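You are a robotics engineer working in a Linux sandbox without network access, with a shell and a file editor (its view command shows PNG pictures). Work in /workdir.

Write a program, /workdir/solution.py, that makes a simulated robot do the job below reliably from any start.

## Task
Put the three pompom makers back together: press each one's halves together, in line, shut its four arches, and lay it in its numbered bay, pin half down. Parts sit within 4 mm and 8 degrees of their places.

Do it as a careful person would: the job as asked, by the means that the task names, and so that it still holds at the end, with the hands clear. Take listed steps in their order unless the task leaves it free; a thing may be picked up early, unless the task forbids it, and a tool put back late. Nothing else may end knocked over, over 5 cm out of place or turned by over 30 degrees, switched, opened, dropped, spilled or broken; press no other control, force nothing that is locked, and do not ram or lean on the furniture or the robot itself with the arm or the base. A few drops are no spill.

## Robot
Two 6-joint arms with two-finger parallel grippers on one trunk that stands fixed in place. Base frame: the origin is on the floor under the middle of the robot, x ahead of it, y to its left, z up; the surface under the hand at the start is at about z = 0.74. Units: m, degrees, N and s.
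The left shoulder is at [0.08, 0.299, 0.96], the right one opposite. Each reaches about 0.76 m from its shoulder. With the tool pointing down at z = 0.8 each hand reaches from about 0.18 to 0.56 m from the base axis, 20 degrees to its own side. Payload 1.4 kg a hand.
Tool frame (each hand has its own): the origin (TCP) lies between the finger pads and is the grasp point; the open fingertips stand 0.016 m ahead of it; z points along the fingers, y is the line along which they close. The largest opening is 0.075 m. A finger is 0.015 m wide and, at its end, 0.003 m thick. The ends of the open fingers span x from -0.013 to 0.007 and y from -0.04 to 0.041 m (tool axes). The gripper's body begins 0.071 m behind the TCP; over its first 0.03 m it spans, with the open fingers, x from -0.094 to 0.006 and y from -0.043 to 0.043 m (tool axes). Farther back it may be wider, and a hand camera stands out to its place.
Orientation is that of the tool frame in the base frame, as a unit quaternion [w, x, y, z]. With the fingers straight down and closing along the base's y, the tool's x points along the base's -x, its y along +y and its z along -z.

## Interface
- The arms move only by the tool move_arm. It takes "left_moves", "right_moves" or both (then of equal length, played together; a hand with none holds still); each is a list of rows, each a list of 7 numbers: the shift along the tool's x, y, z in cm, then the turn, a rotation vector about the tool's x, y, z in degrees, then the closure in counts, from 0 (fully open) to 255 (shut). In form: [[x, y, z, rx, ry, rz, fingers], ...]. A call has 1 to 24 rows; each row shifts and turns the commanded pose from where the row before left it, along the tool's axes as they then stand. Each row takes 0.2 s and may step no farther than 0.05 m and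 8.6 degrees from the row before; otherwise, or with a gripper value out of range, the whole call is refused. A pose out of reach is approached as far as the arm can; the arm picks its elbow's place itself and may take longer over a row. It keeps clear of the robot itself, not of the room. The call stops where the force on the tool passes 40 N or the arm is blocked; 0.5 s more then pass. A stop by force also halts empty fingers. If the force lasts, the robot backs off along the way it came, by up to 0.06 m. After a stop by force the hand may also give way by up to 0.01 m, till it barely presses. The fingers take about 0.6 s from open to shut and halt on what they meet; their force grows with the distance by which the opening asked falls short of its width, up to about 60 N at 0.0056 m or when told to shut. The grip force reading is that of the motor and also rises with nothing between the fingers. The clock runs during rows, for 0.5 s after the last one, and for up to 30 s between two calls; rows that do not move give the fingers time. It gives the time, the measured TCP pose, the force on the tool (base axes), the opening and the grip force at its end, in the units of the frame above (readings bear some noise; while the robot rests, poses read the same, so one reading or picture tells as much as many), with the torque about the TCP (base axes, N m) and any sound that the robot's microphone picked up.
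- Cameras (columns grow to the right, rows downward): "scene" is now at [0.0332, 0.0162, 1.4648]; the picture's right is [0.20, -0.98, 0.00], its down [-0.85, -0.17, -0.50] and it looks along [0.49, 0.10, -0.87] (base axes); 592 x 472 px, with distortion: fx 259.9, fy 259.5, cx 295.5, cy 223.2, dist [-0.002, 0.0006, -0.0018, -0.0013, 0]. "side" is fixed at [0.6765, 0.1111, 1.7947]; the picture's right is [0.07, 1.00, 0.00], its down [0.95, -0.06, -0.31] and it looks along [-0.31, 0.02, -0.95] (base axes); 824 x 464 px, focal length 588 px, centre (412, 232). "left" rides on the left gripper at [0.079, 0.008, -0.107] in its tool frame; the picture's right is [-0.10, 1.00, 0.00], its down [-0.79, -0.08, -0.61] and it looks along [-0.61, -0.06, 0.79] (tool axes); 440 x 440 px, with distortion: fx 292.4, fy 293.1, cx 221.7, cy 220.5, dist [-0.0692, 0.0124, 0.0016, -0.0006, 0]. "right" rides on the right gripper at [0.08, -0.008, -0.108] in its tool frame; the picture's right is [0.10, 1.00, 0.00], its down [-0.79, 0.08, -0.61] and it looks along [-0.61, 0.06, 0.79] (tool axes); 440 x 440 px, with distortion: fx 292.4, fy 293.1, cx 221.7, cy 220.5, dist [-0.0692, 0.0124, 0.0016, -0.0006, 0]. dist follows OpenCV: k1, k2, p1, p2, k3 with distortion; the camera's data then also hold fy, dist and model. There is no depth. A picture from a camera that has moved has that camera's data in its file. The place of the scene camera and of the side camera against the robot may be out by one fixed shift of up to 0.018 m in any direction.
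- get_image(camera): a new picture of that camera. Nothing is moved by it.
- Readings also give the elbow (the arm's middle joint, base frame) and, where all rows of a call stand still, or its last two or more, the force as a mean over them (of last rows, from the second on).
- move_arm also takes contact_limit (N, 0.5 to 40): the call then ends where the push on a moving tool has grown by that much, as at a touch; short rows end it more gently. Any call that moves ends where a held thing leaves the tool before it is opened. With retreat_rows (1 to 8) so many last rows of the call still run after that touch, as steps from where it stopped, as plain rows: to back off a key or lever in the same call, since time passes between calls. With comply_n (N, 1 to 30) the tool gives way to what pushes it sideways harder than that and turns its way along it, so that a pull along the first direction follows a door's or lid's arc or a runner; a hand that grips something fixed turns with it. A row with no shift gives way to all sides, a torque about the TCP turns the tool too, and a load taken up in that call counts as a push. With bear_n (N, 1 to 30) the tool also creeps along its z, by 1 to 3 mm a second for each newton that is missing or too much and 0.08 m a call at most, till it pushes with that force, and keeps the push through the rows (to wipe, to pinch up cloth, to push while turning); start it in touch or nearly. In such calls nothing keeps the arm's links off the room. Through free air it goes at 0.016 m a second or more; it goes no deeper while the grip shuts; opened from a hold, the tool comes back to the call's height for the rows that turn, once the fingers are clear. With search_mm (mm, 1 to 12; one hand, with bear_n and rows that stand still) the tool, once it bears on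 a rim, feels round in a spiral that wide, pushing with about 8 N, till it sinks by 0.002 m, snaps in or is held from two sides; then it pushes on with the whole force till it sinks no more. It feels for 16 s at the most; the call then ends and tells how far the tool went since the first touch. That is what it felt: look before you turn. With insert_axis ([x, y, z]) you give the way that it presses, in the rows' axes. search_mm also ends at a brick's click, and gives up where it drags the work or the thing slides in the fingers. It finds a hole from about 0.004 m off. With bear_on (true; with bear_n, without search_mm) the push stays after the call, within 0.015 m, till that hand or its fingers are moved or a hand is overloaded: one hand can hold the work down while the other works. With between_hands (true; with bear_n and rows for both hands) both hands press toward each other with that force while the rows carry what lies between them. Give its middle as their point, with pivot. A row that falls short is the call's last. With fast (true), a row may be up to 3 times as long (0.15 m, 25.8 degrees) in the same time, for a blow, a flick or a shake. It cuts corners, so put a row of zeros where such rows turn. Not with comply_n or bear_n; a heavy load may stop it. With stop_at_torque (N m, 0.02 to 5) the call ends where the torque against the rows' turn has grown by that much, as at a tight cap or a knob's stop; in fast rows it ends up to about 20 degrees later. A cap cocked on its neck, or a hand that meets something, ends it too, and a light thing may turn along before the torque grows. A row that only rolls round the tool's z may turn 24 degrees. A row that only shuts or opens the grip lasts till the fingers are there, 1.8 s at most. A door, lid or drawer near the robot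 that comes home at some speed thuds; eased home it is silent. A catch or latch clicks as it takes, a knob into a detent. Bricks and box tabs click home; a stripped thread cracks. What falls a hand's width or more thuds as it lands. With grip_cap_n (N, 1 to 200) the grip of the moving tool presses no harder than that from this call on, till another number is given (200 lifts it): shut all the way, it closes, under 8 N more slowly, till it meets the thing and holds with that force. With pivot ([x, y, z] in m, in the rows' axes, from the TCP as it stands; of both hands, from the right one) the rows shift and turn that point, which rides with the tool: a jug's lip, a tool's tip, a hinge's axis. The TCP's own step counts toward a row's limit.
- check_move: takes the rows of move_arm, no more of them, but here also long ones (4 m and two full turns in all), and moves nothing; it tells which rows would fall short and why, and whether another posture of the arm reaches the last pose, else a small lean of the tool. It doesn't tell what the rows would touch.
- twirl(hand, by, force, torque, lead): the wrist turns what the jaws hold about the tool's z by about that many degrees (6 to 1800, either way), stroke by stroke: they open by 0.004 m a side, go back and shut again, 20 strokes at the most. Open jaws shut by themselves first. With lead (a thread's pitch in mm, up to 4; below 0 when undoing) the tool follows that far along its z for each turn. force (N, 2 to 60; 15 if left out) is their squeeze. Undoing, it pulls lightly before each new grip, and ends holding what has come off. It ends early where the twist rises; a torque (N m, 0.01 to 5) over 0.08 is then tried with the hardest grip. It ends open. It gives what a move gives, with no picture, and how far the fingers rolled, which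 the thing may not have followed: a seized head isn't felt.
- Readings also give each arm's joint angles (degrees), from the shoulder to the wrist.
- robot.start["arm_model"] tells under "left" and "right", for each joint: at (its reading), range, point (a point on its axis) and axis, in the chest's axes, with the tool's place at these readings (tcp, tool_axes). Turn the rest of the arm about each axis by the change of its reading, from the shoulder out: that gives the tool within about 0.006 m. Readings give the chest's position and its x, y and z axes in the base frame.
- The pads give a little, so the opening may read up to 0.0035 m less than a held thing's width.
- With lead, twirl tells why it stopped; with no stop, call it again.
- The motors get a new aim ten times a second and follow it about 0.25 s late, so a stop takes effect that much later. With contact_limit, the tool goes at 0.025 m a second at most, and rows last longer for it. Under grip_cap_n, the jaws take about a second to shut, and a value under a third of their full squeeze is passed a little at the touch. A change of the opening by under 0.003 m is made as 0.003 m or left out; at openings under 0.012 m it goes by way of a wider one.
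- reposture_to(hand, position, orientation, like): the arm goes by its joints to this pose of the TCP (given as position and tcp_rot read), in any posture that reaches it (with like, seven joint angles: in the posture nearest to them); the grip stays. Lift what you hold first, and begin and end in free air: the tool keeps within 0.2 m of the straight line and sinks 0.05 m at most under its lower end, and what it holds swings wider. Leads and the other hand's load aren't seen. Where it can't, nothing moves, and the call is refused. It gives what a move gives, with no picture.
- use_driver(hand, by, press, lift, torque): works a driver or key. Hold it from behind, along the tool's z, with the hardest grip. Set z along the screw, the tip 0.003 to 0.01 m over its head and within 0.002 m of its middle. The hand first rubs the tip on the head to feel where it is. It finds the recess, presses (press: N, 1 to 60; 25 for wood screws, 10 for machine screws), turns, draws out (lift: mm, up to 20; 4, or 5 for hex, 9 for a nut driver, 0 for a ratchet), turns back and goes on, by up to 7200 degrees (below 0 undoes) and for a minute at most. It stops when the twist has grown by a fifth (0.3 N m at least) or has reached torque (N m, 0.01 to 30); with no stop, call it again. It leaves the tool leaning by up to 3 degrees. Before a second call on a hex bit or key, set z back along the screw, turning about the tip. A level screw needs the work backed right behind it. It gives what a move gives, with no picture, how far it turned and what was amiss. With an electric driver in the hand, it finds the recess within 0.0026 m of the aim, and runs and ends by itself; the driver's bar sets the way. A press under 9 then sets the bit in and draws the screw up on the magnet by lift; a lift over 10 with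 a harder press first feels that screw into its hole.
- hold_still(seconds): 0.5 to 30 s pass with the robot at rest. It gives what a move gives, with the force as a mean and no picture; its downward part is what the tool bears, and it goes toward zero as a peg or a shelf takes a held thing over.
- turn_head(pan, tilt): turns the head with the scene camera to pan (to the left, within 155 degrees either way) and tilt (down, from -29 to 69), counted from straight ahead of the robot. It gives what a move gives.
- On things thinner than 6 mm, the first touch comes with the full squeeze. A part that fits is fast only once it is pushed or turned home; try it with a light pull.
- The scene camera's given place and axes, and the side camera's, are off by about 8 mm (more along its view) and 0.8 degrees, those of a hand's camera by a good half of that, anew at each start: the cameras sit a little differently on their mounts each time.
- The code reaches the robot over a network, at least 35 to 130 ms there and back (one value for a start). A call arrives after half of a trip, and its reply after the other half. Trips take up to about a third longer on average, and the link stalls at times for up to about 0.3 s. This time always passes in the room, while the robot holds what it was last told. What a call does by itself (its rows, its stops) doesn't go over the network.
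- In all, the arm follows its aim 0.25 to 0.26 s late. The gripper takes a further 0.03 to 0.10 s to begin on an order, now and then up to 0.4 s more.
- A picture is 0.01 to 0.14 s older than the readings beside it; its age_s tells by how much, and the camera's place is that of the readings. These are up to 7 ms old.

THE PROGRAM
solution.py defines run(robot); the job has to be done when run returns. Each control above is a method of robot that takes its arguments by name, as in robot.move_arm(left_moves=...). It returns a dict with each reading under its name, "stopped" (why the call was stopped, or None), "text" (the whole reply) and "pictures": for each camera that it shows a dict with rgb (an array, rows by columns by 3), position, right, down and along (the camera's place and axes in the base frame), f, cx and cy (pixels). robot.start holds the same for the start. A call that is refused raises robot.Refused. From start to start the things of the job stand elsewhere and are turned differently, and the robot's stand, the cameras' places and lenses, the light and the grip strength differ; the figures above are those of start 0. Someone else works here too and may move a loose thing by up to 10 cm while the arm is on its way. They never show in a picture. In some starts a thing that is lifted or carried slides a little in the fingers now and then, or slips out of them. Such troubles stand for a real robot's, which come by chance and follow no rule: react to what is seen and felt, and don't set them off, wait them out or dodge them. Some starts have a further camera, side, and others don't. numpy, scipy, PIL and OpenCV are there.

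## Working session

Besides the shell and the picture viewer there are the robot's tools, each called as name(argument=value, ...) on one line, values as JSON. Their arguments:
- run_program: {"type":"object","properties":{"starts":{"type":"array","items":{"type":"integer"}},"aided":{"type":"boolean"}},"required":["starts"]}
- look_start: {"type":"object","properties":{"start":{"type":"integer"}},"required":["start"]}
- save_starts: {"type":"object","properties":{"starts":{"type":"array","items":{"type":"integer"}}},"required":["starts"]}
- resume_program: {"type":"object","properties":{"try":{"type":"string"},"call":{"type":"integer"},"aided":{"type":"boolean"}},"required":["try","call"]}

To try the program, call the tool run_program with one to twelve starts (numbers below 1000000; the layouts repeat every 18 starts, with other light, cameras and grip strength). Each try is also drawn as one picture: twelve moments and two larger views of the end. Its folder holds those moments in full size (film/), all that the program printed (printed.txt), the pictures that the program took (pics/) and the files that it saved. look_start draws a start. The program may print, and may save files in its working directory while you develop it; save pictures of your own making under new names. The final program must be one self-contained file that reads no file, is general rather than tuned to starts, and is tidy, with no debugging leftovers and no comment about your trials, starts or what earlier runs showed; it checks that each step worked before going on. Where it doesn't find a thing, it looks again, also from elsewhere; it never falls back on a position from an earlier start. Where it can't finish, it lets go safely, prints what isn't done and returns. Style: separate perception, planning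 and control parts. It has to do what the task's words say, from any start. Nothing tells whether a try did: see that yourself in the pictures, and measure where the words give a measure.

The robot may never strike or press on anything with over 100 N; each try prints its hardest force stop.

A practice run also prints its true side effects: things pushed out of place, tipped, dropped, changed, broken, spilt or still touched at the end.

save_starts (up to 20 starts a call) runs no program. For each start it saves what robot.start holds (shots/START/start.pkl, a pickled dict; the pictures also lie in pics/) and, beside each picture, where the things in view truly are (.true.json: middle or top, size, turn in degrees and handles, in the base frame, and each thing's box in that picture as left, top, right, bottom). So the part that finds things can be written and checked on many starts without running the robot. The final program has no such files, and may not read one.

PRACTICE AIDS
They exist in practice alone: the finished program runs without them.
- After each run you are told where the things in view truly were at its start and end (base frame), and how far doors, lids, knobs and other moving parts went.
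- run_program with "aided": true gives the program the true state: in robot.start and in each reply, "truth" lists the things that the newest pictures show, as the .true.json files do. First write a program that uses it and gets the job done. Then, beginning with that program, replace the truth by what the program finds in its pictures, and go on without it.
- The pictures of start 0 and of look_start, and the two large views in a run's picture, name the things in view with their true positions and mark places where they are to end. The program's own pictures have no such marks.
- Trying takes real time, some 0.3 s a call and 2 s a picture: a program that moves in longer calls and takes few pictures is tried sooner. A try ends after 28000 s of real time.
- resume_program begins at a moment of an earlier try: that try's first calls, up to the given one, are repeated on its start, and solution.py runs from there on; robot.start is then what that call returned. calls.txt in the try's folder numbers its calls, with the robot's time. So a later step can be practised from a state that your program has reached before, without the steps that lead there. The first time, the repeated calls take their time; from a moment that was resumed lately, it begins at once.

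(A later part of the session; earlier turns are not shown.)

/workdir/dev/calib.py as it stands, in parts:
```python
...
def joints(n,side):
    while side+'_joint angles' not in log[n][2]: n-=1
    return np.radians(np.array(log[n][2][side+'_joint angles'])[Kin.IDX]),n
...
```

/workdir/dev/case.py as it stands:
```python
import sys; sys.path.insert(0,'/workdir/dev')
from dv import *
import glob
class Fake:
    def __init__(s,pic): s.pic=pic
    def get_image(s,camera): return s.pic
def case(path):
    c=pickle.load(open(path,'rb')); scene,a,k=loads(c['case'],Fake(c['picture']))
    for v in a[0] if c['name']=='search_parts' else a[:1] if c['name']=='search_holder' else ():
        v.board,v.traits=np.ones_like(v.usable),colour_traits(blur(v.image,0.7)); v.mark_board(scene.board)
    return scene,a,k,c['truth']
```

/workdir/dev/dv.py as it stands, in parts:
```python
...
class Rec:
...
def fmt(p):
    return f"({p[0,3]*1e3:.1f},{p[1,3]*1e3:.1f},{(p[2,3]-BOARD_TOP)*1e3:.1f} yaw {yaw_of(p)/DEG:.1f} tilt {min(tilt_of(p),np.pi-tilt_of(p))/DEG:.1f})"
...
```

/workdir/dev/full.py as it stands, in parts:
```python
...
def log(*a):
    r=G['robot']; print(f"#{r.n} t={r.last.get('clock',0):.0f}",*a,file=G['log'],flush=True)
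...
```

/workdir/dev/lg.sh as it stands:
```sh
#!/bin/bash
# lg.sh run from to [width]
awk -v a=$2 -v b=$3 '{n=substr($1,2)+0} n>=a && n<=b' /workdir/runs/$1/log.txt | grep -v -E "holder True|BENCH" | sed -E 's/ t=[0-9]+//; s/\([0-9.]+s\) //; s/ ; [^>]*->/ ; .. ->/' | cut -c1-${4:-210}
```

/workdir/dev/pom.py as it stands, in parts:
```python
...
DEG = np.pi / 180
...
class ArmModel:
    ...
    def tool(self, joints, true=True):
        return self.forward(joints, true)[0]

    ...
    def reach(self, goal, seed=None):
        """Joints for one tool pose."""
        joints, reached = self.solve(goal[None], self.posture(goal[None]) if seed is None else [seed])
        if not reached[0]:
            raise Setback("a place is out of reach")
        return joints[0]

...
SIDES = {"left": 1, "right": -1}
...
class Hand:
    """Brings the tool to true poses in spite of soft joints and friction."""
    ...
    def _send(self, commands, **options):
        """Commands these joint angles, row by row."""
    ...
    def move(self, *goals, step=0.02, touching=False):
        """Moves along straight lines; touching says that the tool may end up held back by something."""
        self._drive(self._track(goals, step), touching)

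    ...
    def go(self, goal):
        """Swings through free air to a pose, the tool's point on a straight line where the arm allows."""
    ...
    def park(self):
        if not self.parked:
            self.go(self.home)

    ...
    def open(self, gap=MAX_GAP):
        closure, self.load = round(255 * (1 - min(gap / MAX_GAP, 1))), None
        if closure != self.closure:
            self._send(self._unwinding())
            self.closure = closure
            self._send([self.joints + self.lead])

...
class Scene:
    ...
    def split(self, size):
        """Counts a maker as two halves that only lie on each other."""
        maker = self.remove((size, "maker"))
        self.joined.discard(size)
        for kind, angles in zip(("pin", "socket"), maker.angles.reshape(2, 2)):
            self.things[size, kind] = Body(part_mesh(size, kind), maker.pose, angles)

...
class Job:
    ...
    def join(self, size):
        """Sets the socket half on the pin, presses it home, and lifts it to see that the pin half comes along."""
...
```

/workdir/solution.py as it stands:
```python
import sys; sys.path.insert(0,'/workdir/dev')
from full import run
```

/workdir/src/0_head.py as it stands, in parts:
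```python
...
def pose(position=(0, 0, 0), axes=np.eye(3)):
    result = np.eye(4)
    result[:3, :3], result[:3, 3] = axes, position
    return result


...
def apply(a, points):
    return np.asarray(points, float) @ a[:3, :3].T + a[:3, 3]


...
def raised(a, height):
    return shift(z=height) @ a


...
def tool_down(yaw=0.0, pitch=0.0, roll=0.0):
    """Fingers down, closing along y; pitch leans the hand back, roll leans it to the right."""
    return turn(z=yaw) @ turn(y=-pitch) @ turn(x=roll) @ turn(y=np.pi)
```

View /workdir/runs/027_start140/film.png

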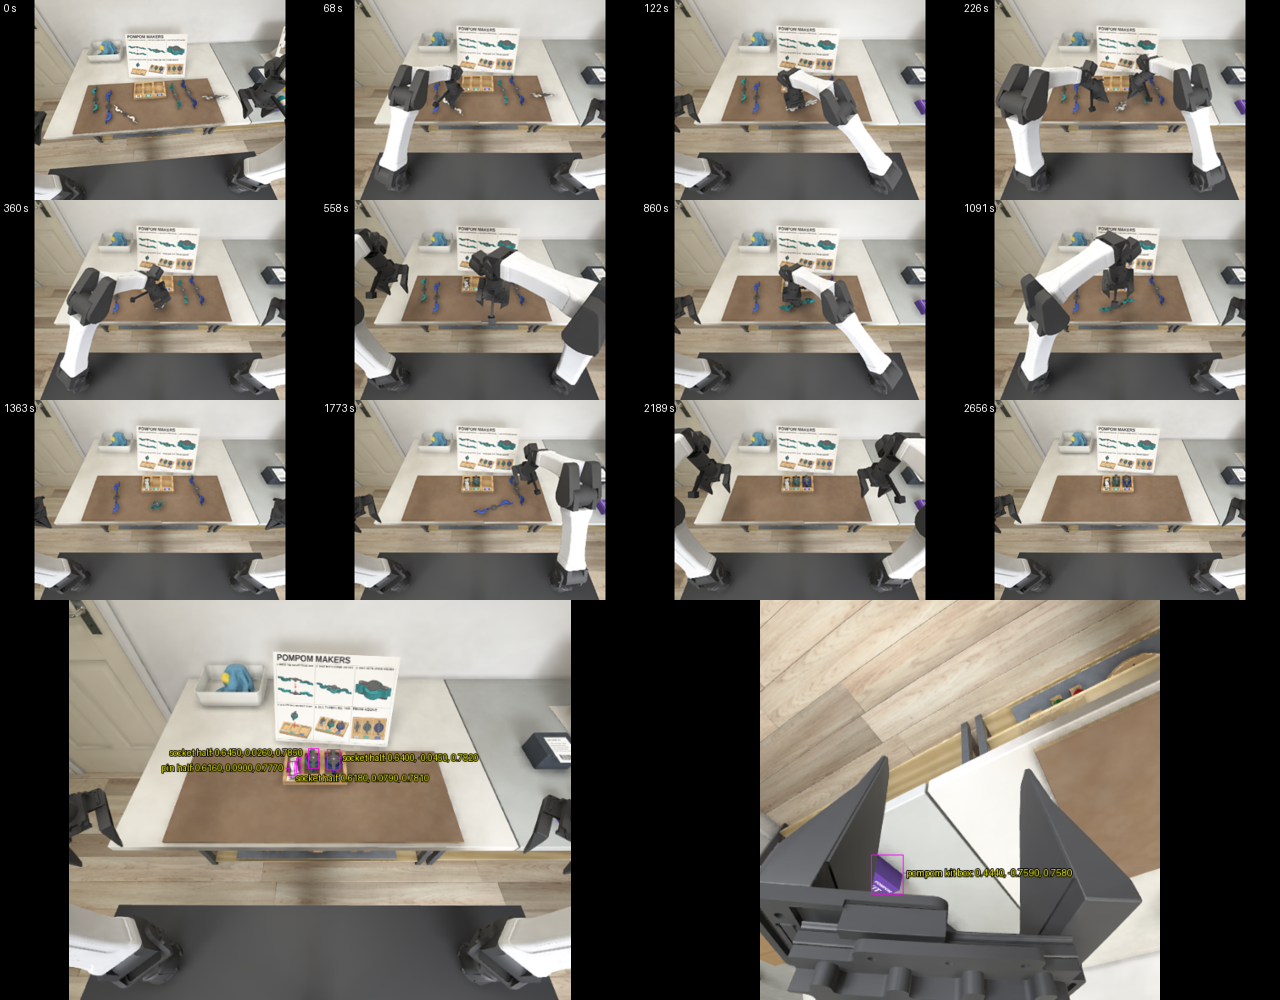

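```bash
cd /workdir; dev/lg.sh 027_start140 133 160 330 | grep -v "^#[0-9]*     " | tail -9; dev/lg.sh 027_start140 180 237 250 | grep -v "^#[0-9]*     " | tail -16; cat > dev/cl.py <<'EOF'
import sys,re
t=open(f'/workdir/runs/{sys.argv[1]}/calls_full.txt').read(); side=sys.argv[2]
for c in re.split(r'\n(?=#\d+ )',t):
    n=int(c[1:].split()[0])
    if int(sys.argv[3])<=n<=int(sys.argv[4]):
        g=lambda k:(re.search(side+'_'+k+r': (.*)',c) or [0,''])[1]
        other=[l for l in c.split('\n')[1:] if l.strip() and not re.match(r'\s*(left_|right_|clock|chest|head pan|left joints|right joints)',l)]
        print(c.split('\n')[0][:60].replace('move_arm','').replace('stopped=None',''),g('position'),g('contact_force'),g('finger_gap'),g('joint angles'),' '.join(other)[:int(sys.argv[5]) if len(sys.argv)>5 else 150])
EOF
python dev/cl.py 027_start140 left 288 303 260
```

```text
#136 ROUTE m38 left cost 6.4 pitch 28 head -15 True (444.8,0.1,15.9 yaw -62.6 tilt 0.4) -> (625.1,101.7,23.7 yaw 1.2 tilt 0.0)
#142  locate l m38 0.79[-2.0 3.7 0.0 | 0.8 -0.5 -0.2] -> (443.5,2.9,16.2 yaw -62.8 tilt 0.5) [ 6. -1.  0.  4.] lm2 chi 0.5/0.6 err [-7.52  5.89  0.24] 2 tt0
#144  locate l m38 0.77[0.5 0.2 -0.2 | 0.2 -0.0 -0.1] -> (443.8,2.9,16.1 yaw -62.9 tilt 0.5) [ 6. -1.  0.  3.] lm3 chi 0.5/0.4 err [-7.24  5.93  0.07] 2 tt0
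#149  shut l gap 38.3
#154  locate l m38 0.75[3.3 1.0 1.0 | -0.2 0.2 7.1] ; .. -> (447.0,4.0,16.9 yaw -56.0 tilt 0.3) [ 0. -1.  0. -0.] lm1 chi 0.5/0.0 err [-5.38  7.36  0.89] 2 tt0
#158  shut l gap 37.7
#160  load l m38 FAILED 0.61[1.7 -0.9 -1.1 | -0.4 1.8 -3.3] ; 0.43[-0.8 2.7 9.9 | -10.5 -2.5 -5.5] ; 0.43[-0.9 3.5 10.6 | -11.0 -2.2 -5.5] gap 37.7 err [-8.31  6.77  2.64] 2 tt0
#160 SEATED 38 FAILED None bay [-183.  -93.   23.] -58 tt0 [0.0, -0.0, -0.0, -0.0] [-0.   -0.33  1.    1.  ]
#160 !!! Looking again, because the 38 mm maker is not in the fingers as it should be.
#189  locate l m38 0.77[-1.7 -2.2 1.3 | 1.0 0.9 -0.1] -> (452.2,0.1,15.4 yaw -56.9 tilt 0.5) [-0. -1. -0. -0.] lm2 chi 0.4/0.6 err [-6.82  4.1  -0.55] 2 tt0
#191  locate l m38 0.76[0.3 2.0 -0.2 | 0.8 -0.2 -0.2] -> (452.4,2.0,15.4 yaw -57.1 tilt 0.3) [ 0. -1.  0. -1.] lm3 chi 0.4/0.2 err [-6.56  6.02 -0.61] 2 tt0
#195  shut l gap 38.3
#200  locate l m38 0.76[0.8 1.5 1.4 | 0.0 -0.1 -0.5] -> (453.2,3.5,16.7 yaw -57.6 tilt 0.4) [-0. -1.  0. -1.] lm1 chi 0.5/0.0 err [-4.82  8.49  0.66] 2 tt0
#210  shut l gap 38.0
#212  load l m38 0.63[0.4 -1.4 -1.7 | -0.7 2.1 -2.8] ; 0.36[-2.2 6.4 12.2 | -16.3 -0.0 -3.2] ; 0.35[-2.2 6.5 12.1 | -15.8 -0.0 -3.2] gap 38.0 err [-6.09  6.84  0.92] -0 tt1
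#214  locate l H 0.89[4.1 2.5 -2.5 | -0.3 0.4 0.1] 0.79[-0.6 0.6 0.5 | 2.1 -0.0 2.5] -> (625.0,29.3,-1.4 yaw 1.4 tilt 0.3) [] lm9 chi 1.4/1.1 err [-4.96 12.29 -1.4 ] 1 tt0
#217  over [[0.82, 0.81], [0.82, 0.81]] rel [-11.0 4.1 16.5 | 0.6 1.9 0.0] true bay [-8.    3.33 14.  ] 0 tt1
#219  over [[0.8, 0.81], [0.8, 0.81]] rel [-4.9 2.2 13.5 | -0.0 0.2 0.0] true bay [-2.  1. 12.] 0 tt1
#224  over [[0.8, 0.81], [0.8, 0.81]] rel [-3.2 0.6 16.2 | -0.7 -0.3 -0.3] true bay [-0.   -0.67 15.  ] -1 tt1
#229  over [[0.81, 0.81], [0.82, 0.81]] rel [4.2 -1.4 27.4 | -0.7 -1.3 -0.2] true bay [ 7.   -2.33 28.  ] -1 tt3
#234  over [[0.8, 0.81], [0.8, 0.81]] rel [0.2 0.6 21.8 | -0.5 -0.3 -0.2] true bay [ 3.   -0.33 20.  ] -1 tt2
#237  over [[0.8, 0.75], [0.8, 0.8]] rel [-1.2 1.7 21.1 | -1.6 -7.5 -0.3] true bay [ 2.    0.67 20.  ] -1 tt8
#237  lowered FAILED (641.4,97.3,47.3 yaw 1.1 tilt 7.7) (625.0,29.3,-1.4 yaw 1.4 tilt 0.3) [-5.9, 3.1, -0.4] ''
#237 SEATED 38 FAILED None bay [ 2.    0.67 20.  ] -1 tt8 [-0.0, 0.0, -0.0, -0.0] [-1.67  0.33  1.    1.  ]
#237 !!! Looking again, because a place is out of reach.
#288 get_image {'camera': 'left'}      
#289  {'left_moves': 11}  [0.5752, 0.115, 0.85] [8.5, -2.5, -1.0] 0.038 [18.3, 45.2, 0.0, 75.4, 25.1, 84.2, -3.6] 
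#290 get_image {'camera': 'left'}      
#291  {'left_moves': 4}  [0.6406, 0.0837, 0.8471] [1.1, -1.2, 2.0] 0.038 [19.3, 65.2, 0.0, 39.6, 38.6, 84.9, -2.7] 
#292  {'left_moves': 3}  [0.6344, 0.0902, 0.8217] [-2.8, 0.9, 0.0] 0.038 [19.0, 68.6, 0.0, 37.3, 41.2, 85.1, -3.2] 
#293 get_image {'camera': 'left'}      
#294  {'left_moves': 2}  [0.6516, 0.081, 0.8367] [-10.0, 3.7, 0.5] 0.038 [19.2, 71.7, 0.0, 29.3, 42.3, 85.0, -3.2] 
#295 get_image {'camera': 'left'}      
#296  {'left_moves': 1} stopped=stopped in row 1 (le [0.6384, 0.0874, 0.8128] [9.9, -3.2, -0.7] 0.038 [19.1, 72.8, 0.0, 30.7, 44.0, 85.0, -3.2] stops so far: 1, the hardest at 40 N stopped in row 1 (left hand): the force on the tool passed its limit at 40 N (the readings are from after the stop); the commanded pose is now the measured one
#297  {'left_moves': 3}  [0.6328, 0.0895, 0.8453] [-30.5, 10.5, -4.7] 0.038 [19.0, 69.1, 0.0, 30.7, 47.7, 84.9, -3.2] stops so far: 1, the hardest at 40 N
#298  {'left_moves': 21} stopped=stopped in row 1 (l [0.6222, 0.0916, 0.8162] [11.2, -3.4, -0.6] 0.038 [19.1, 71.7, 0.0, 31.1, 48.6, 84.7, -3.3] stops so far: 2, the hardest at 40 N stopped in row 1 (left hand): the force on the tool passed its limit at 40 N (the readings are from after the stop); the commanded pose is now the measured one
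#299  {'left_moves': 1}  [0.6244, 0.0914, 0.8227] [9.0, -3.5, -0.1] 0.0528 [19.1, 70.4, 0.0, 32.4, 47.5, 84.7, -3.3] stops so far: 2, the hardest at 40 N
#300  {'left_moves': 6} stopped=stopped in row 6 (le [0.6049, 0.0976, 0.8234] [4.2, -2.1, -1.0] 0.0528 [19.1, 71.0, 0.0, 29.6, 54.9, 84.6, -3.3] stops so far: 3, the hardest at 40 N stopped in row 6 (left hand): the force on the tool passed its limit at 40 N (the readings are from after the stop); the commanded pose is now the measured one
#301  {'right_moves': 1}  [0.6059, 0.0972, 0.8193] [10.9, -3.3, -0.5] 0.0528 [19.1, 71.9, 0.0, 28.8, 54.8, 84.6, -3.3] stops so far: 3, the hardest at 40 N
#302  {'left_moves': 1}  [0.6086, 0.0959, 0.8249] [9.8, -2.9, -0.2] 0.0748 [19.1, 71.6, 0.0, 28.1, 54.8, 84.7, -3.3] stops so far: 3, the hardest at 40 N
#303  {'left_moves': 23}  [0.3583, -0.0098, 1.0181] [3.5, -3.7, 3.0] 0.0748 [44.3, 29.2, 0.0, 58.8, 74.8, 94.9, 38.4] stops so far: 3, the hardest at 40 N
```

```bash
cd /workdir; cat > dev/x_jit.py <<'EOF'
from dv import *
def run(robot):
    r=Rec(robot); hands=[Hand(r,s) for s in SIDES]; hands[0].partner,hands[1].partner=hands[1],hands[0]
    for h in hands: h.park()
    for h,pitch,z in ((hands[0],28,0.85),(hands[0],42,0.85),(hands[1],35,0.85)):
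        h.partner.park()
        print(h.side,pitch)
        def goal(x): return pose((x,0.05*h.sign,z))@tool_down(-28*DEG*h.sign,pitch*DEG)
        xs=np.arange(0.5,0.72,0.001); el=[]
        for x in xs:
            try: el.append(h.arm.reach(goal(x))[2]/DEG)
            except Setback: el.append(0)
        el=np.array(el); first=True
        for want in (56,50,46,43,41,39,37):
            x=xs[np.argmin(np.abs(el-want))]
            try:
                if first: h.go(raised(goal(x),0.03)); first=False
                h.move(raised(goal(x),0.02)); h.move(goal(x),step=0.01)
                ps=[];fs=[]
                for i in range(5):
                    h._send([h.joints+h.lead]); ps.append(h.pose[:3,3]); fs.append(r.last[h.side+'_contact_force'][0])
                ps=(np.array(ps)-goal(x)[:3,3])*1e3
                print(f' x {x:.3f} elbow {want} now {h.joints[2]/DEG:.1f} sh {h.joints[1]/DEG:.0f} mean {ps.mean(0).round(1)} ptp {np.ptp(ps,axis=0).round(1)} fx {np.round(fs)}')
            except Setback as e: print(want,str(e)[:60]); break
        h.go(raised(goal(0.5),0.08))
    for h in hands: h.park()
EOF
printf "import sys; sys.path.insert(0,'/workdir/dev')\nfrom x_jit import run\n" > solution.py
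```

```text
(no output)
```

run_program(starts=[140,109], aided=true)

```text
start 140: the program ran to its end; ended at 164 s after 158 calls; force stops 0; side effects: none; picture: runs/028_start140/film.png
truly, at the start (base frame, m): pin half middle [0.452, 0.174, 0.762], turned -129.0 degrees; pin half middle [0.581, 0.377, 0.762], turned 11.0 degrees; pin half middle [0.521, 0.282, 0.762], turned 6.0 degrees; socket half middle [0.534, -0.423, 0.757], turned 93.0 degrees; socket half middle [0.571, -0.153, 0.757], turned -172.0 degrees; socket half middle [0.582, -0.245, 0.757], turned -169.0 degrees; white first upper arch middle [0.532, -0.368, 0.759], turned to 166.0 degrees (shut 0.0, open 180.0); white second upper arch middle [0.538, -0.477, 0.749], turned to 171.0 degrees (shut 0.0, open 180.0); blue first upper arch middle [0.508, -0.263, 0.754], turned to 170.0 degrees (shut 0.0, open 180.0); blue second lower arch middle [0.446, 0.271, 0.761], turned to 170.0 degrees (shut 0.0, open 180.0); teal second lower arch middle [0.517, 0.363, 0.76], turned to 169.0 degrees (shut 0.0, open 180.0); teal first upper arch middle [0.506, -0.163, 0.754], turned to 168.0 degrees (shut 0.0, open 180.0); white second lower arch middle [0.487, 0.217, 0.76], turned to 168.0 degrees (shut 0.0, open 180.0); pompom kit box middle [0.444, -0.759, 0.758], turned 3.0 degrees; white first lower arch middle [0.418, 0.131, 0.76], turned to 172.0 degrees (shut 0.0, open 180.0)
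truly, at the end (base frame, m): pin half middle [0.452, 0.174, 0.762], turned -129.0 degrees; pin half middle [0.581, 0.377, 0.762], turned 11.0 degrees; pin half middle [0.521, 0.282, 0.762], turned 6.0 degrees; socket half middle [0.534, -0.423, 0.757], turned 93.0 degrees; socket half middle [0.571, -0.153, 0.757], turned -172.0 degrees; socket half middle [0.582, -0.245, 0.757], turned -169.0 degrees; blue second lower arch middle [0.446, 0.271, 0.761], turned to 170.0 degrees (shut 0.0, open 180.0); teal second lower arch middle [0.517, 0.363, 0.76], turned to 169.0 degrees (shut 0.0, open 180.0); white second upper arch middle [0.538, -0.477, 0.749], turned to 171.0 degrees (shut 0.0, open 180.0); white first upper arch middle [0.532, -0.368, 0.759], turned to 166.0 degrees (shut 0.0, open 180.0); white second lower arch middle [0.487, 0.217, 0.76], turned to 168.0 degrees (shut 0.0, open 180.0); blue first upper arch middle [0.508, -0.263, 0.754], turned to 170.0 degrees (shut 0.0, open 180.0); white first lower arch middle [0.418, 0.131, 0.76], turned to 172.0 degrees (shut 0.0, open 180.0); pompom kit box middle [0.444, -0.759, 0.758], turned 3.0 degrees; blue first lower arch middle [0.596, 0.292, 0.761], turned to 168.0 degrees (shut 0.0, open 180.0)
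truly, parts that move: white first upper arch turns from 0 (shut) to 180 (open) degrees: 166 at the start, 166 to 166 on the way, 166 at the end; white second upper arch turns from 0 (shut) to 180 (open) degrees: 171 at the start, 171 to 171 on the way, 171 at the end; blue first upper arch turns from 0 (shut) to 180 (open) degrees: 170 at the start, 170 to 170 on the way, 170 at the end; blue second lower arch turns from 0 (shut) to 180 (open) degrees: 170 at the start, 170 to 170 on the way, 170 at the end; teal second lower arch turns from 0 (shut) to 180 (open) degrees: 169 at the start, 169 to 169 on the way, 169 at the end; teal first upper arch turns from 0 (shut) to 180 (open) degrees: 168 at the start, 168 to 168 on the way, 168 at the end; white second lower arch turns from 0 (shut) to 180 (open) degrees: 168 at the start, 168 to 168 on the way, 168 at the end; white first lower arch turns from 0 (shut) to 180 (open) degrees: 172 at the start, 172 to 172 on the way, 172 at the end
left 28
 x 0.561 elbow 56 now 56.2 sh 55 mean [-0.3  0.  -4.8] ptp [0.2 0.  0.2] fx [2. 2. 2. 3. 2.]
 x 0.571 elbow 50 now 50.2 sh 58 mean [-0.8 -0.3 -3.7] ptp [0.1 0.2 0.1] fx [2. 2. 3. 2. 2.]
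 x 0.577 elbow 46 now 46.7 sh 60 mean [-2.1  0.4 -8.2] ptp [0.  0.1 0.2] fx [6. 6. 6. 5. 6.]
 x 0.581 elbow 43 now 43.5 sh 62 mean [-2.3  1.5 -8. ] ptp [0.2 0.2 0.1] fx [ 0. -0.  0.  0.  0.]
 x 0.584 elbow 41 now 39.5 sh 64 mean [ 0.6 -0.3 -4.1] ptp [0.  0.1 0.1] fx [1. 2. 1. 2. 2.]
 x 0.586 elbow 39 now 40.3 sh 64 mean [ -2.9   0.5 -11.7] ptp [0.  0.1 0. ] fx [4. 3. 3. 3. 3.]
 x 0.588 elbow 37 now 36.8 sh 66 mean [ -1.7   0.6 -13.7] ptp [0.1 0.2 0.1] fx [4. 4. 4. 4. 4.]
left 42
 x 0.626 elbow 56 now 57.0 sh 57 mean [-2.2 -0.3  0.1] ptp [0.1 0.  0.3] fx [-3. -3. -4. -3. -3.]
 x 0.636 elbow 50 now 48.9 sh 61 mean [2.4 0.  3.8] ptp [0.1 0.2 0.6] fx [0. 1. 0. 1. 1.]
 x 0.642 elbow 46 now 44.5 sh 63 mean [ 1.2 -1.3  3.1] ptp [0.1 0.  0.4] fx [-0. -1. -1.  1. -1.]
 x 0.646 elbow 43 now 43.2 sh 65 mean [ -2.   -0.5 -12. ] ptp [0.1 0.1 0.2] fx [5. 5. 6. 5. 6.]
 x 0.649 elbow 41 now 40.4 sh 66 mean [-0.9 -1.5 -2.2] ptp [0.1 0.  0. ] fx [-8. -7. -7. -7. -7.]
 x 0.651 elbow 39 now 37.2 sh 69 mean [ -3.1   1.6 -20.1] ptp [0.  0.1 0.2] fx [11. 12. 11. 11. 11.]
 x 0.653 elbow 37 now 37.3 sh 67 mean [-0.  -0.1 -0.4] ptp [0.4 0.4 0.3] fx [3. 2. 2. 2. 2.]
right 35
 x 0.595 elbow 56 now 55.5 sh 56 mean [ 3.7 -0.8  4.8] ptp [0.2 0.3 0.7] fx [ 0.  0. -0.  0.  0.]
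 x 0.605 elbow 50 now 50.0 sh 59 mean [0.6 1.2 2.2] ptp [0.  0.3 0.5] fx [ 0.  1. -0. -0. -0.]
 x 0.611 elbow 46 now 47.6 sh 61 mean [-0.8 -1.  -2.2] ptp [0.1 0.3 0.2] fx [-2. -2. -0. -1. -1.]
 x 0.615 elbow 43 now 43.3 sh 62 mean [-0.3 -0.6  1.6] ptp [0.2 0.5 0.2] fx [1. 1. 1. 1. 1.]
 x 0.617 elbow 41 now 41.4 sh 64 mean [-1.8 -1.3 -6.3] ptp [0.  0.1 0.1] fx [5. 5. 5. 5. 5.]
 x 0.620 elbow 39 now 38.0 sh 65 mean [0.5 1.7 6.2] ptp [0.  0.  0.1] fx [3. 4. 4. 5. 4.]
 x 0.622 elbow 37 now 36.9 sh 66 mean [ 0.2 -0.5  2.9] ptp [0.1 0.2 0.1] fx [-1.  0.  0. -0.  1.]

start 109: the program ran to its end; ended at 166 s after 159 calls; force stops 0; side effects: none; picture: runs/028_start109/film.png
truly, at the start (base frame, m): pin half middle [0.367, 0.062, 0.762], turned -167.0 degrees; pin half middle [0.403, 0.371, 0.758], turned 7.0 degrees; pin half middle [0.395, 0.179, 0.762], turned 32.0 degrees; socket half middle [0.352, -0.153, 0.757], turned 143.0 degrees; socket half middle [0.399, -0.305, 0.757], turned -159.0 degrees; socket half middle [0.394, -0.463, 0.757], turned -145.0 degrees; blue second lower arch middle [0.333, 0.136, 0.761], turned to 170.0 degrees (shut 0.0, open 180.0); white first upper arch middle [0.308, -0.119, 0.754], turned to 166.0 degrees (shut 0.0, open 180.0); white first lower arch middle [0.314, 0.048, 0.76], turned to 172.0 degrees (shut 0.0, open 180.0); white second lower arch middle [0.421, 0.075, 0.76], turned to 168.0 degrees (shut 0.0, open 180.0); white second upper arch middle [0.397, -0.185, 0.754], turned to 171.0 degrees (shut 0.0, open 180.0); work board middle [0.436, -0.08, 0.744], turned -90.0 degrees; blue first lower arch middle [0.458, 0.221, 0.761], turned to 168.0 degrees (shut 0.0, open 180.0); teal first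 upper arch middle [0.338, -0.329, 0.754], turned to 168.0 degrees (shut 0.0, open 180.0); teal second upper arch middle [0.459, -0.279, 0.754], turned to 170.0 degrees (shut 0.0, open 180.0); maker holder middle [0.53, -0.083, 0.759], turned -90.0 degrees
truly, at the end (base frame, m): pin half middle [0.367, 0.062, 0.762], turned -167.0 degrees; pin half middle [0.403, 0.371, 0.758], turned 7.0 degrees; pin half middle [0.395, 0.179, 0.762], turned 32.0 degrees; socket half middle [0.352, -0.153, 0.757], turned 143.0 degrees; socket half middle [0.399, -0.305, 0.757], turned -159.0 degrees; socket half middle [0.394, -0.463, 0.757], turned -145.0 degrees; blue first upper arch middle [0.333, -0.508, 0.754], turned to 170.0 degrees (shut 0.0, open 180.0); teal second lower arch middle [0.338, 0.362, 0.762], turned to 168.7 degrees (shut 0.0, open 180.0); teal first upper arch middle [0.338, -0.329, 0.754], turned to 168.0 degrees (shut 0.0, open 180.0); blue second upper arch middle [0.455, -0.418, 0.754], turned to 169.0 degrees (shut 0.0, open 180.0); teal first lower arch middle [0.467, 0.38, 0.751], turned to 170.3 degrees (shut 0.0, open 180.0); teal second upper arch middle [0.459, -0.279, 0.754], turned to 170.0 degrees (shut 0.0, open 180.0); blue first lower arch middle [0.458, 0.221, 0.761], turned to 168.0 degrees (shut 0.0, open 180.0); white second upper arch middle [0.397, -0.185, 0.754], turned to 171.0 degrees (shut 0.0, open 180.0); blue second lower arch middle [0.333, 0.136, 0.761], turned to 170.0 degrees (shut 0.0, open 180.0); white first upper arch middle [0.308, -0.119, 0.754], turned to 166.0 degrees (shut 0.0, open 180.0)
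truly, parts that move: blue second lower arch turns from 0 (shut) to 180 (open) degrees: 170 at the start, 170 to 170 on the way, 170 at the end; white first upper arch turns from 0 (shut) to 180 (open) degrees: 166 at the start, 166 to 166 on the way, 166 at the end; white first lower arch turns from 0 (shut) to 180 (open) degrees: 172 at the start, 172 to 172 on the way, 172 at the end; white second lower arch turns from 0 (shut) to 180 (open) degrees: 168 at the start, 168 to 168 on the way, 168 at the end; white second upper arch turns from 0 (shut) to 180 (open) degrees: 171 at the start, 171 to 171 on the way, 171 at the end; blue first lower arch turns from 0 (shut) to 180 (open) degrees: 168 at the start, 168 to 168 on the way, 168 at the end; teal first upper arch turns from 0 (shut) to 180 (open) degrees: 168 at the start, 168 to 168 on the way, 168 at the end; teal second upper arch turns from 0 (shut) to 180 (open) degrees: 170 at the start, 170 to 170 on the way, 170 at the end
left 28
 x 0.561 elbow 56 now 55.0 sh 55 mean [ 1.3 -2.3  2.2] ptp [0.2 0.1 0.5] fx [1. 1. 1. 1. 0.]
 x 0.571 elbow 50 now 48.9 sh 58 mean [ 1.9 -0.5  6. ] ptp [0.  0.2 0.2] fx [1. 2. 2. 2. 1.]
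 x 0.577 elbow 46 now 45.0 sh 60 mean [ 0.3 -1.1  0.6] ptp [0.1 0.1 0.1] fx [3. 3. 3. 3. 3.]
 x 0.581 elbow 43 now 43.9 sh 62 mean [-2.1 -1.  -5.3] ptp [0.  0.  0.1] fx [6. 6. 6. 5. 6.]
 x 0.584 elbow 41 now 40.0 sh 62 mean [-0.2 -2.5  6.4] ptp [0.1 0.2 0.2] fx [-1.  0.  0.  0.  0.]
 x 0.586 elbow 39 now 39.2 sh 63 mean [ 0.2 -0.7  1.5] ptp [0.  0.1 0. ] fx [4. 5. 5. 4. 4.]
 x 0.588 elbow 37 now 36.3 sh 65 mean [ 0.9 -1.6  3.7] ptp [0.1 0.3 0.3] fx [4. 4. 4. 5. 5.]
left 42
 x 0.627 elbow 56 now 54.6 sh 58 mean [ 3.7 -0.3  4.5] ptp [0.1 0.2 0.5] fx [0. 1. 0. 0. 0.]
 x 0.637 elbow 50 now 49.6 sh 61 mean [ 0.5 -0.2  3.1] ptp [0.1 0.1 0.4] fx [ 1.  1.  1. -0.  1.]
 x 0.642 elbow 46 now 47.2 sh 63 mean [-3.  -1.2 -6.3] ptp [0.1 0.  0.3] fx [2. 1. 1. 1. 2.]
 x 0.646 elbow 43 now 43.6 sh 64 mean [-1.6  0.4 -2.7] ptp [0.1 0.3 0.1] fx [-1. -1. -1. -0. -1.]
 x 0.649 elbow 41 now 41.2 sh 66 mean [-0.9 -0.  -4.2] ptp [0.  0.3 0.1] fx [4. 5. 4. 4. 4.]
 x 0.651 elbow 39 now 39.8 sh 66 mean [-0.3  0.4  0.3] ptp [0.  0.2 0.3] fx [-1. -2. -1. -1. -1.]
 x 0.653 elbow 37 now 37.8 sh 68 mean [-3.7  0.6 -6.7] ptp [0.1 0.1 0.1] fx [4. 5. 5. 4. 5.]
right 35
 x 0.595 elbow 56 now 56.6 sh 56 mean [-1.8  0.7 -4.2] ptp [0.1 0.  0.3] fx [ 0. -1. -2. -1. -1.]
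 x 0.605 elbow 50 now 49.1 sh 59 mean [1.  1.4 1.6] ptp [0.5 0.7 1.5] fx [-0.  4.  1.  0.  0.]
 x 0.611 elbow 46 now 45.5 sh 61 mean [-0.2 -0.2  4.3] ptp [0.1 0.1 0.2] fx [3. 2. 3. 2. 2.]
 x 0.615 elbow 43 now 44.9 sh 62 mean [-4.1 -1.  -7.3] ptp [0.  0.1 0.1] fx [3. 3. 4. 4. 3.]
 x 0.617 elbow 41 now 40.4 sh 64 mean [ 0.5 -0.4  4.8] ptp [0.  0.1 0.2] fx [2. 1. 2. 1. 1.]
 x 0.620 elbow 39 now 37.4 sh 65 mean [1.2 0.6 8.9] ptp [0.  0.2 0.2] fx [2. 3. 3. 2. 1.]
 x 0.622 elbow 37 now 35.9 sh 66 mean [1.  2.4 5.6] ptp [0.1 0.  0.3] fx [-2. -2. -1. -2. -2.]
```

```bash
cd /workdir; printf "import sys; sys.path.insert(0,'/workdir/dev')\nfrom full import run\n" > solution.py; cat > dev/e9.py <<'EOF'
import glob,re,sys,numpy as np,collections
np.set_printoptions(precision=1,suppress=True,linewidth=170)
res=collections.defaultdict(list)
for d in sorted(sum((glob.glob('/workdir/runs/'+p) for p in sys.argv[1:]),[])):
    cur=None
    try: lines=open(d+'/log.txt').read().split('\n')
    except OSError: continue
    for l in lines:
        m=re.search(r'ROUTE m(\d+) .*(left|right) cost \S+ pitch (\d+) head (\S+)',l)
        if m: cur=(int(m[1]),d[-3:],m[2][0],int(m[3]),m[4])
        m=re.search(r'over \(.*rel \[(.*?)\|.*true bay \[(.*?)\]',l)
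        if m: res[cur].append(np.array(m[1].split(),float)-np.array(m[2].split(),float))
for z in (38,48,58):
    ks=sorted((k for k in res if k[0]==z),key=lambda k:k[3]); v=np.array([np.median(res[k],0) for k in ks])
    print(z,'mean',v.mean(0),'sd',v.std(0))
    print('   ','; '.join(f"{k[1]}{k[2]} p{k[3]} n{len(res[k])} {x[0]:.1f},{x[1]:.1f},{x[2]:.1f}" for k,x in zip(ks,v)))
EOF
python dev/e9.py '025*' '026*' '027*'
```

```text
38 mean [-1.2 -0.1  1.6] sd [0.9 0.6 0.4]
    113l p0 n2 0.3,-0.4,2.1; 124l p10 n2 -0.8,-0.0,2.3; 126l p10 n2 -0.7,-0.0,1.7; 110l p20 n5 -0.8,0.0,1.8; 117l p20 n6 -0.8,0.2,1.4; 118l p20 n3 -1.2,0.1,2.1; 112l p28 n4 -0.9,0.3,1.7; 114l p28 n2 -1.2,0.0,2.1; 109l p28 n3 -0.5,-0.8,0.9; 115l p28 n10 -1.4,0.9,1.4; 140l p28 n6 -3.0,1.0,1.3; 140l p28 n1 -1.3,0.6,2.1; 120l p35 n3 -0.9,-0.7,1.4; 121l p35 n9 -2.4,0.0,1.6; 105l p40 n3 -3.0,0.5,1.8; 116r p40 n1 0.3,-1.2,1.1; 125r p40 n2 -2.1,-1.4,1.2
48 mean [-0.1 -1.   0.6] sd [0.5 0.4 0.3]
    113l p10 n3 0.4,-0.5,0.9; 112r p20 n4 0.2,-1.5,0.2; 117r p20 n7 0.3,-1.1,0.6; 124l p20 n2 0.0,-0.4,1.0; 126l p20 n10 0.7,-1.2,0.1; 109r p20 n5 0.0,-1.1,0.6; 115r p20 n3 -0.1,-0.6,0.9; 110r p28 n2 -0.0,-0.9,0.6; 114r p28 n1 -0.8,-1.0,0.8; 121r p28 n2 0.1,-1.4,0.7; 118r p28 n2 0.3,-0.6,-0.0; 116r p35 n1 0.2,-1.0,0.7; 125r p35 n2 -0.8,-1.5,0.8; 140l p35 n5 -1.0,0.0,1.2; 105r p40 n3 -0.6,-0.9,0.6; 120r p45 n7 -1.2,-1.8,0.5
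58 mean [ 0.3 -0.7  0.2] sd [0.5 0.3 0.4]
    110r p20 n2 1.2,-0.4,-0.3; 112r p20 n1 1.3,-0.9,-0.2; 113r p20 n2 0.6,-0.6,-0.3; 114r p20 n7 0.0,-0.4,0.0; 126l p20 n4 0.2,-1.6,0.2; 109r p20 n2 0.6,-0.7,0.1; 115r p20 n3 0.4,-0.5,0.7; 117r p20 n2 0.6,-0.5,0.0; 118r p20 n3 0.3,-0.3,0.0; 116r p28 n2 0.1,-0.6,0.3; 121r p28 n2 -0.1,-1.1,0.5; 124l p28 n3 0.1,-0.7,-0.1; 105r p35 n5 -0.1,-0.6,0.5; 125r p35 n3 -0.2,-1.1,0.8; 120r p40 n2 -0.4,-0.7,1.2; 140r p40 n4 -0.5,-0.8,0.7
```

```bash
cd /workdir; dev/lg.sh 027_start140 425 444 200 | tail -6; python dev/cl.py 027_start140 right 440 446 60; echo; dev/lg.sh 027_start115 440 465 200 | tail -8; python dev/cl.py 027_start115 left 462 468 10;  python dev/cl.py 027_start115 right 464 466 10; dev/lg.sh 027_start140 935 1035 170 | grep -v -E "over|holder|SURVEY" | cut -c1-190 | head -24
```

```text
#441  lowered (448.1,20.7,15.1 yaw 113.1 tilt 2.7) (451.8,13.4,10.0 yaw 113.1 tilt 1.2) [2.2, 1.8, 4.4] ''
#442  bear r 24 [0.7, 1.4, 21.8] (445.9,19.3,10.7 yaw 113.2 tilt 2.5) ''
#443  bear r 29 [-2.2, -1.2, 27.8] (441.6,19.4,4.8 yaw 113.5 tilt 2.4) ''
#444  bear r 34 FAILED [6.0, 3.5, 3.3] (446.7,22.1,14.8 yaw 113.4 tilt 2.6) ''
#444 JOINED 48 FAILED [ 0.   -0.33  1.    0.  ]
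#444 !!! Looking again, because the right hand was stopped: stopped in row 4 (right hand): the arm was blocked; the commanded pose is now the measured one.
#440 get_image {'camera': 'right'}      
#441  {'right_moves': 8}  [0.4573, 0.013, 0.7892] [2.2, 1.8, 4.4] 0.0339 [38.6, 67.1, 0.0, 43.1, 66.4, 78.3, -59.5] stops so far: 3, the hardest at 40 N
#442  {'right_moves': 4}  [0.4552, 0.0118, 0.7848] [0.7, 1.4, 21.8] 0.0339 [38.7, 67.3, 0.0, 43.6, 66.3, 78.3, -59.6] stops so far: 3, the hardest at 40 N
#443  {'right_moves': 4}  [0.4511, 0.0122, 0.779] [-2.2, -1.2, 27.8] 0.0339 [39.0, 67.7, 0.0, 44.3, 66.0, 78.3, -59.6] stops so far: 3, the hardest at 40 N
#444  {'right_moves': 4} stopped=stopped in row 4 (r [0.4559, 0.0144, 0.7889] [6.0, 3.5, 3.3] 0.0339 [38.9, 67.0, 0.0, 43.4, 66.3, 78.4, -59.5] stops so far: 4, the hardest at 40 N stopped in row 4 (right
#445  {'left_moves': 1}  [0.4561, 0.0147, 0.7891] [5.1, 3.7, 4.0] 0.0339 [38.9, 66.9, 0.0, 43.4, 66.2, 78.3, -59.5] stops so far: 4, the hardest at 40 N
#446  {'right_moves': 4}  [0.4516, 0.0107, 0.8107] [-0.6, -0.8, -2.3] 0.0339 [38.8, 67.3, 0.0, 37.9, 73.3, 78.3, -59.6] stops so far: 4, the hardest at 40 N

#449 JOINED 38 [-0.33  0.    1.    0.  ]
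#450  shut r gap 0.4
#452  locate r m38 0.80[1.9 -2.3 0.1 | 0.2 0.4 -0.1] -> (378.3,65.3,17.4 yaw -55.2 tilt 0.1) [172. 168. 166. 171.] lm1 chi 0.9/0.0 err [ 6.32 -2.37  1.38] -0 tt0
#453  shut l gap 0.7
#456  locate l m38 0.84[-2.4 -0.2 -0.6 | 0.1 -0.4 -0.2] -> (376.5,65.2,16.6 yaw -55.3 tilt 0.3) [172. 168. 166. 171.] lm2 chi 0.6/0.4 err [ 4.49 -2.46  0.55] -0 tt0
#462  bear r 10 [4.3, 1.7, 10.2] (383.8,54.1,43.5 yaw -160.4 tilt 33.9) ''
#465 SHUT 38 FAILED [172.0, 51.0, 166.0, 58.1]
#465 !!! Looking again, because the left hand was stopped: stopped in row 19 (left hand): the force on the tool passed its limit at 40 N (the readings are from after the stop); the commanded pose is n
#462  {'right_moves': 4}  [0.3608, 0.1106, 0.8438] [-3.3, 1.6, 1.3] 0.0007 [15.3, 19.2, 0.0, 123.5, 17.5, 61.4, 37.4] 
#463  {'left_moves': 3}  [0.3187, 0.0966, 0.8082] [-0.1, 1.7, 0.8] 0.0007 [19.9, 19.0, 0.0, 135.9, 2.8, 62.4, 42.0] 
#464  {'left_moves': 5}  [0.3141, 0.0942, 0.7755] [-1.1, 1.9, 7.9] 0.0004 [19.9, 26.2, 0.0, 138.3, -7.3, 60.7, 42.1] 
#465  {'left_moves': 19} stopped=stopped in row 19 ( [0.3844, 0.1228, 0.7628] [0.8, -0.1, -0.4] 0.0007 [13.0, 36.0, 0.0, 120.3, 6.5, 62.3, 35.4] stops so f
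#466  {'left_moves': 8}  [0.3842, 0.1225, 0.8359] [-1.6, 0.4, -2.2] 0.0007 [13.0, 24.5, 0.0, 116.7, 22.0, 62.3, 35.4] stops so f
#467  {'left_moves': 24}  [0.227, 0.4499, 0.9478] [-1.1, -2.8, -0.6] 0.0007 [-41.3, 1.6, 0.0, 110.7, 69.9, 88.2, -10.1] stops so f
#468  {'left_moves': 1}  [0.2257, 0.452, 0.9479] [-1.6, -2.8, -1.7] 0.0007 [-41.7, 2.2, 0.0, 110.2, 70.3, 88.4, -10.3] stops so f
#464  {'left_moves': 5}  [0.3767, 0.0591, 0.7969] [2.8, 1.4, 9.7] 0.0 [36.2, 55.3, 0.0, 72.6, 40.9, 58.0, 22.6] 
#465  {'left_moves': 19} stopped=stopped in row 19 ( [0.3761, 0.0622, 0.8011] [0.3, -0.8, -0.5] 0.0004 [36.2, 55.2, 0.0, 72.4, 40.7, 56.7, 22.8] stops so f
#466  {'left_moves': 8}  [0.3765, 0.0617, 0.8008] [0.5, -0.8, 0.2] 0.0004 [36.2, 55.2, 0.0, 72.4, 40.7, 57.0, 22.8] stops so f
#935     H (621.6,26.0,-0.2 yaw 0.9 tilt 0.2) [] lm44 chi 0.2/0.2 err [-8.37  9.01 -0.18] 1 tt0
#935     m48 (635.0,34.8,22.1 yaw 2.2 tilt 0.7) [ 0. -1. -0.  0.] -- err [-7.05  8.76 -1.85] 1 tt0
#935     m58 (636.0,-36.2,21.7 yaw 0.7 tilt 2.2) [ 0.  0.  1. -0.] -- err [-3.95  8.5  -2.3 ] 2 tt0
#935     p38 (662.9,109.8,9.2 yaw 75.0 tilt 4.8) [168.  54.] -- err [ 46.53  19.45 -21.83] 70 tt69
#935 !!! Looking again, because not all parts were found.
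#953     H (620.9,26.2,0.5 yaw 0.7 tilt 0.3) [] lm44 chi 0.6/0.2 err [-9.07  9.2   0.48] 1 tt0
#953     m48 (635.5,35.7,23.1 yaw 2.3 tilt 1.9) [ 0. -1.  0. -0.] -- err [-6.48  9.74 -0.95] 1 tt0
#953     m58 (635.7,-35.6,22.4 yaw 0.5 tilt 1.9) [ 1. -0.  0.  0.] -- err [-4.35  9.06 -1.59] 2 tt0
#953     s38 (629.6,94.1,1.1 yaw 168.2 tilt 5.2) [-1.  0.] -- err [ 11.93  13.74 -22.92] -17 tt69
#953 !!! Looking again, because not all parts were found.
#971     H (620.8,25.5,0.2 yaw 0.7 tilt 0.1) [] lm47 chi 0.3/0.6 err [-9.18  8.54  0.21] 1 tt0
#971     m48 (635.7,35.3,22.4 yaw 2.4 tilt 1.4) [ 0. -1. -0. -0.] -- err [-6.3   9.28 -1.63] 1 tt0
#971     m58 (635.7,-36.3,21.6 yaw -0.0 tilt 1.9) [ 0.  0.  1. -1.] -- err [-4.27  8.4  -2.42] 1 tt0
#971 ROUTE m48 left cost 5.4 pitch 40 head -28 True (635.7,35.3,22.4 yaw 2.4 tilt 1.4) -> (629.7,35.6,23.2 yaw 0.7 tilt 0.0)
#974  locate l m48 0.77[-5.2 -1.0 1.3 | -1.9 1.2 -1.1] 0.40[13.6 -19.0 -11.0 | -5.9 -4.9 -4.9] -> (630.5,34.8,23.7 yaw 1.3 tilt 0.8) [ 0.  1.  0. -0.] -- err [-11.48   8.
#976  locate l m48 0.77[1.9 2.9 -1.2 | 0.7 0.0 0.5] 0.29[-1.0 3.5 1.6 | 0.8 1.0 0.5] -> (632.4,38.1,22.5 yaw 1.8 tilt 0.4) [ 0.  0. -0. -0.] -- err [-9.56 12.06 -1.5 ] 1 
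#984  shut l gap 48.1
#986  load l m48 0.78[-0.4 -0.6 -1.0 | 0.5 0.6 -0.5] gap 48.1 err [-7.95 10.97  0.84] 0 tt2
#988  locate l H 0.37[9.3 -7.7 -1.7 | -1.2 -1.7 -1.9] 0.77[-0.1 -0.2 -0.0 | -0.2 0.1 -0.4] ; .. -> (630.4,17.6,-7.9 yaw -2.0 tilt 2.8) [] lm47 chi 3.2/2.5 err [ 0.4   0.6
#991  lowered FAILED (644.2,26.6,44.1 yaw -1.9 tilt 0.7) (630.4,17.6,-7.9 yaw -2.0 tilt 2.8) [4.7, -2.1, 0.5] ''
#991 SEATED 48 FAILED None bay [14.   -8.67 23.  ] -1 tt2 [-0.0, -0.0, -0.0, -0.0] [0.   0.33 1.   0.  ]
#1016     H (621.6,26.0,0.8 yaw 0.9 tilt 0.1) [] lm50 chi 0.4/0.2 err [-8.38  8.95  0.79] 1 tt0
#1016     m58 (636.6,-36.8,21.7 yaw 0.8 tilt 1.8) [ 1. -0.  0.  0.] -- err [-3.43  7.9  -2.31] 2 tt0
#1016     m48 (625.0,36.2,36.3 yaw 1.1 tilt 4.2) [-0. -1. -1. -1.] -- err [-20.67  10.16   8.33] 1 tt7
```

```bash
cd /workdir/dev; export OMP_NUM_THREADS=1; python - <<'EOF'
from case import *
s,(hand,name,*_),k,tr=case('/workdir/runs/027_start115/c456_locate.pkl')
L,R=hand,hand.partner
def P(h,j): return h.arm.tool(np.array(j)[MOVING_JOINTS]*DEG)
for j in ([19.9, 19.0, 0.0, 135.9, 2.8, 62.4, 42.0],[19.9, 26.2, 0.0, 138.3, -7.3, 60.7, 42.1],[13.0, 36.0, 0.0, 120.3, 6.5, 62.3, 35.4]):
    p=P(L,j); print('L tip',(apply(p,(0,0,TIP))-(0,0,BOARD_TOP))*1e3,'axis',p[:3,2], 'read tip',(apply(L.arm.tool(np.array(j)[MOVING_JOINTS]*DEG,False),(0,0,TIP))-(0,0,BOARD_TOP))*1e3)
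p=P(R,[36.2, 55.3, 0.0, 72.6, 40.9, 58.0, 22.6]); print('R tip',(apply(p,(0,0,TIP))-(0,0,BOARD_TOP))*1e3,p[:3,2])
print(fmt(s.things[name].pose)); print((L.arm.errors[:6]/DEG).round(1),L.arm.errors[6:12].round(3)); print(L.arm.limits/DEG)
for n,b in s.things.items(): print(n,fmt(b.pose))
EOF
cd ..; grep -h -E " bear . (24|29|34)" runs/02[567]*/log.txt | awk '{print $5, ($0~/snap/)?"snap":"-"}' | sort | uniq -c; grep -c "lowered.*snap" runs/02[567]*/log.txt | awk -F: '{s+=$2} END{print "snap at lowering",s}'; grep -A28 "^#465 " runs/027_start115/calls_full.txt | grep -v -E "joint|elbow|chest|head" | cut -c1-200; grep -E "heard" runs/027_start140/log.txt
```

```text
L tip [327.57  83.93  49.1 ] axis [ 0.2  -0.55 -0.82] read tip [321.7   87.87  46.51]
L tip [322.48  81.04  15.8 ] axis [ 0.19 -0.57 -0.8 ] read tip [316.72  85.01  13.73]
L tip [392.94 111.54   1.16] axis [ 0.19 -0.5  -0.84] read tip [387.22 114.49   0.2 ]
R tip [380.82  62.39  30.25] [-0.18  0.53 -0.83]
(378.3,65.3,17.4 yaw -55.2 tilt 0.1)
[ 0.3  0.1 -0.5 -1.8  1.3  3.5] [-0.    0.01 -0.   -0.   -0.   -0.  ]
[[-148.  173.]
 [ -88.  118.]
 [   2.  175.]
 [ -88.   88.]
 [   2.  178.]
 [-118.  118.]]
(0, 'holder') (534.3,-81.5,0.0 yaw 0.3 tilt 0.1)
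(48, 'maker') (543.0,-73.1,23.9 yaw -180.0 tilt 0.6)
(58, 'maker') (543.8,-149.0,23.1 yaw 179.8 tilt 1.1)
(38, 'maker') (378.3,65.3,17.4 yaw -55.2 tilt 0.1)
      1 24 -
     55 24 snap
      1 29 -
      1 34 -
snap at lowering 0
#465 move_arm {'left_moves': 19} stopped=stopped in row 19 (left hand): the force on the tool passed its limit at 40 N (the readings are from after the stop); the commanded pose is now the measured on
   clock: 849.1
left_position: [0.3844, 0.1228, 0.7628]
left_tcp_rot: [0.035, -0.152, 0.949, -0.275]
left_contact_force: [0.8, -0.1, -0.4]
left_torque: [0.08, 0.01, 0.01]
left_finger_gap: 0.0007
left_grip_force: 0.0
right_position: [0.3761, 0.0622, 0.8011]
right_tcp_rot: [-0.056, -0.14, 0.943, 0.296]
right_contact_force: [0.3, -0.8, -0.5]
right_torque: [0.09, 0.03, 0.0]
right_finger_gap: 0.0004
right_grip_force: 0.1
stops so far: 1, the hardest at 40 N
stopped in row 19 (left hand): the force on the tool passed its limit at 40 N (the readings are from after the stop); the commanded pose is now the measured one
#466 move_arm {'left_moves': 8} stopped=None
   clock: 851.3
left_position: [0.3842, 0.1225, 0.8359]
left_tcp_rot: [0.032, -0.152, 0.949, -0.274]
left_contact_force: [-1.6, 0.4, -2.2]
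#68 t=127    heard  snap
#426 t=872    heard  snap
#786 t=1816    heard  snap
```

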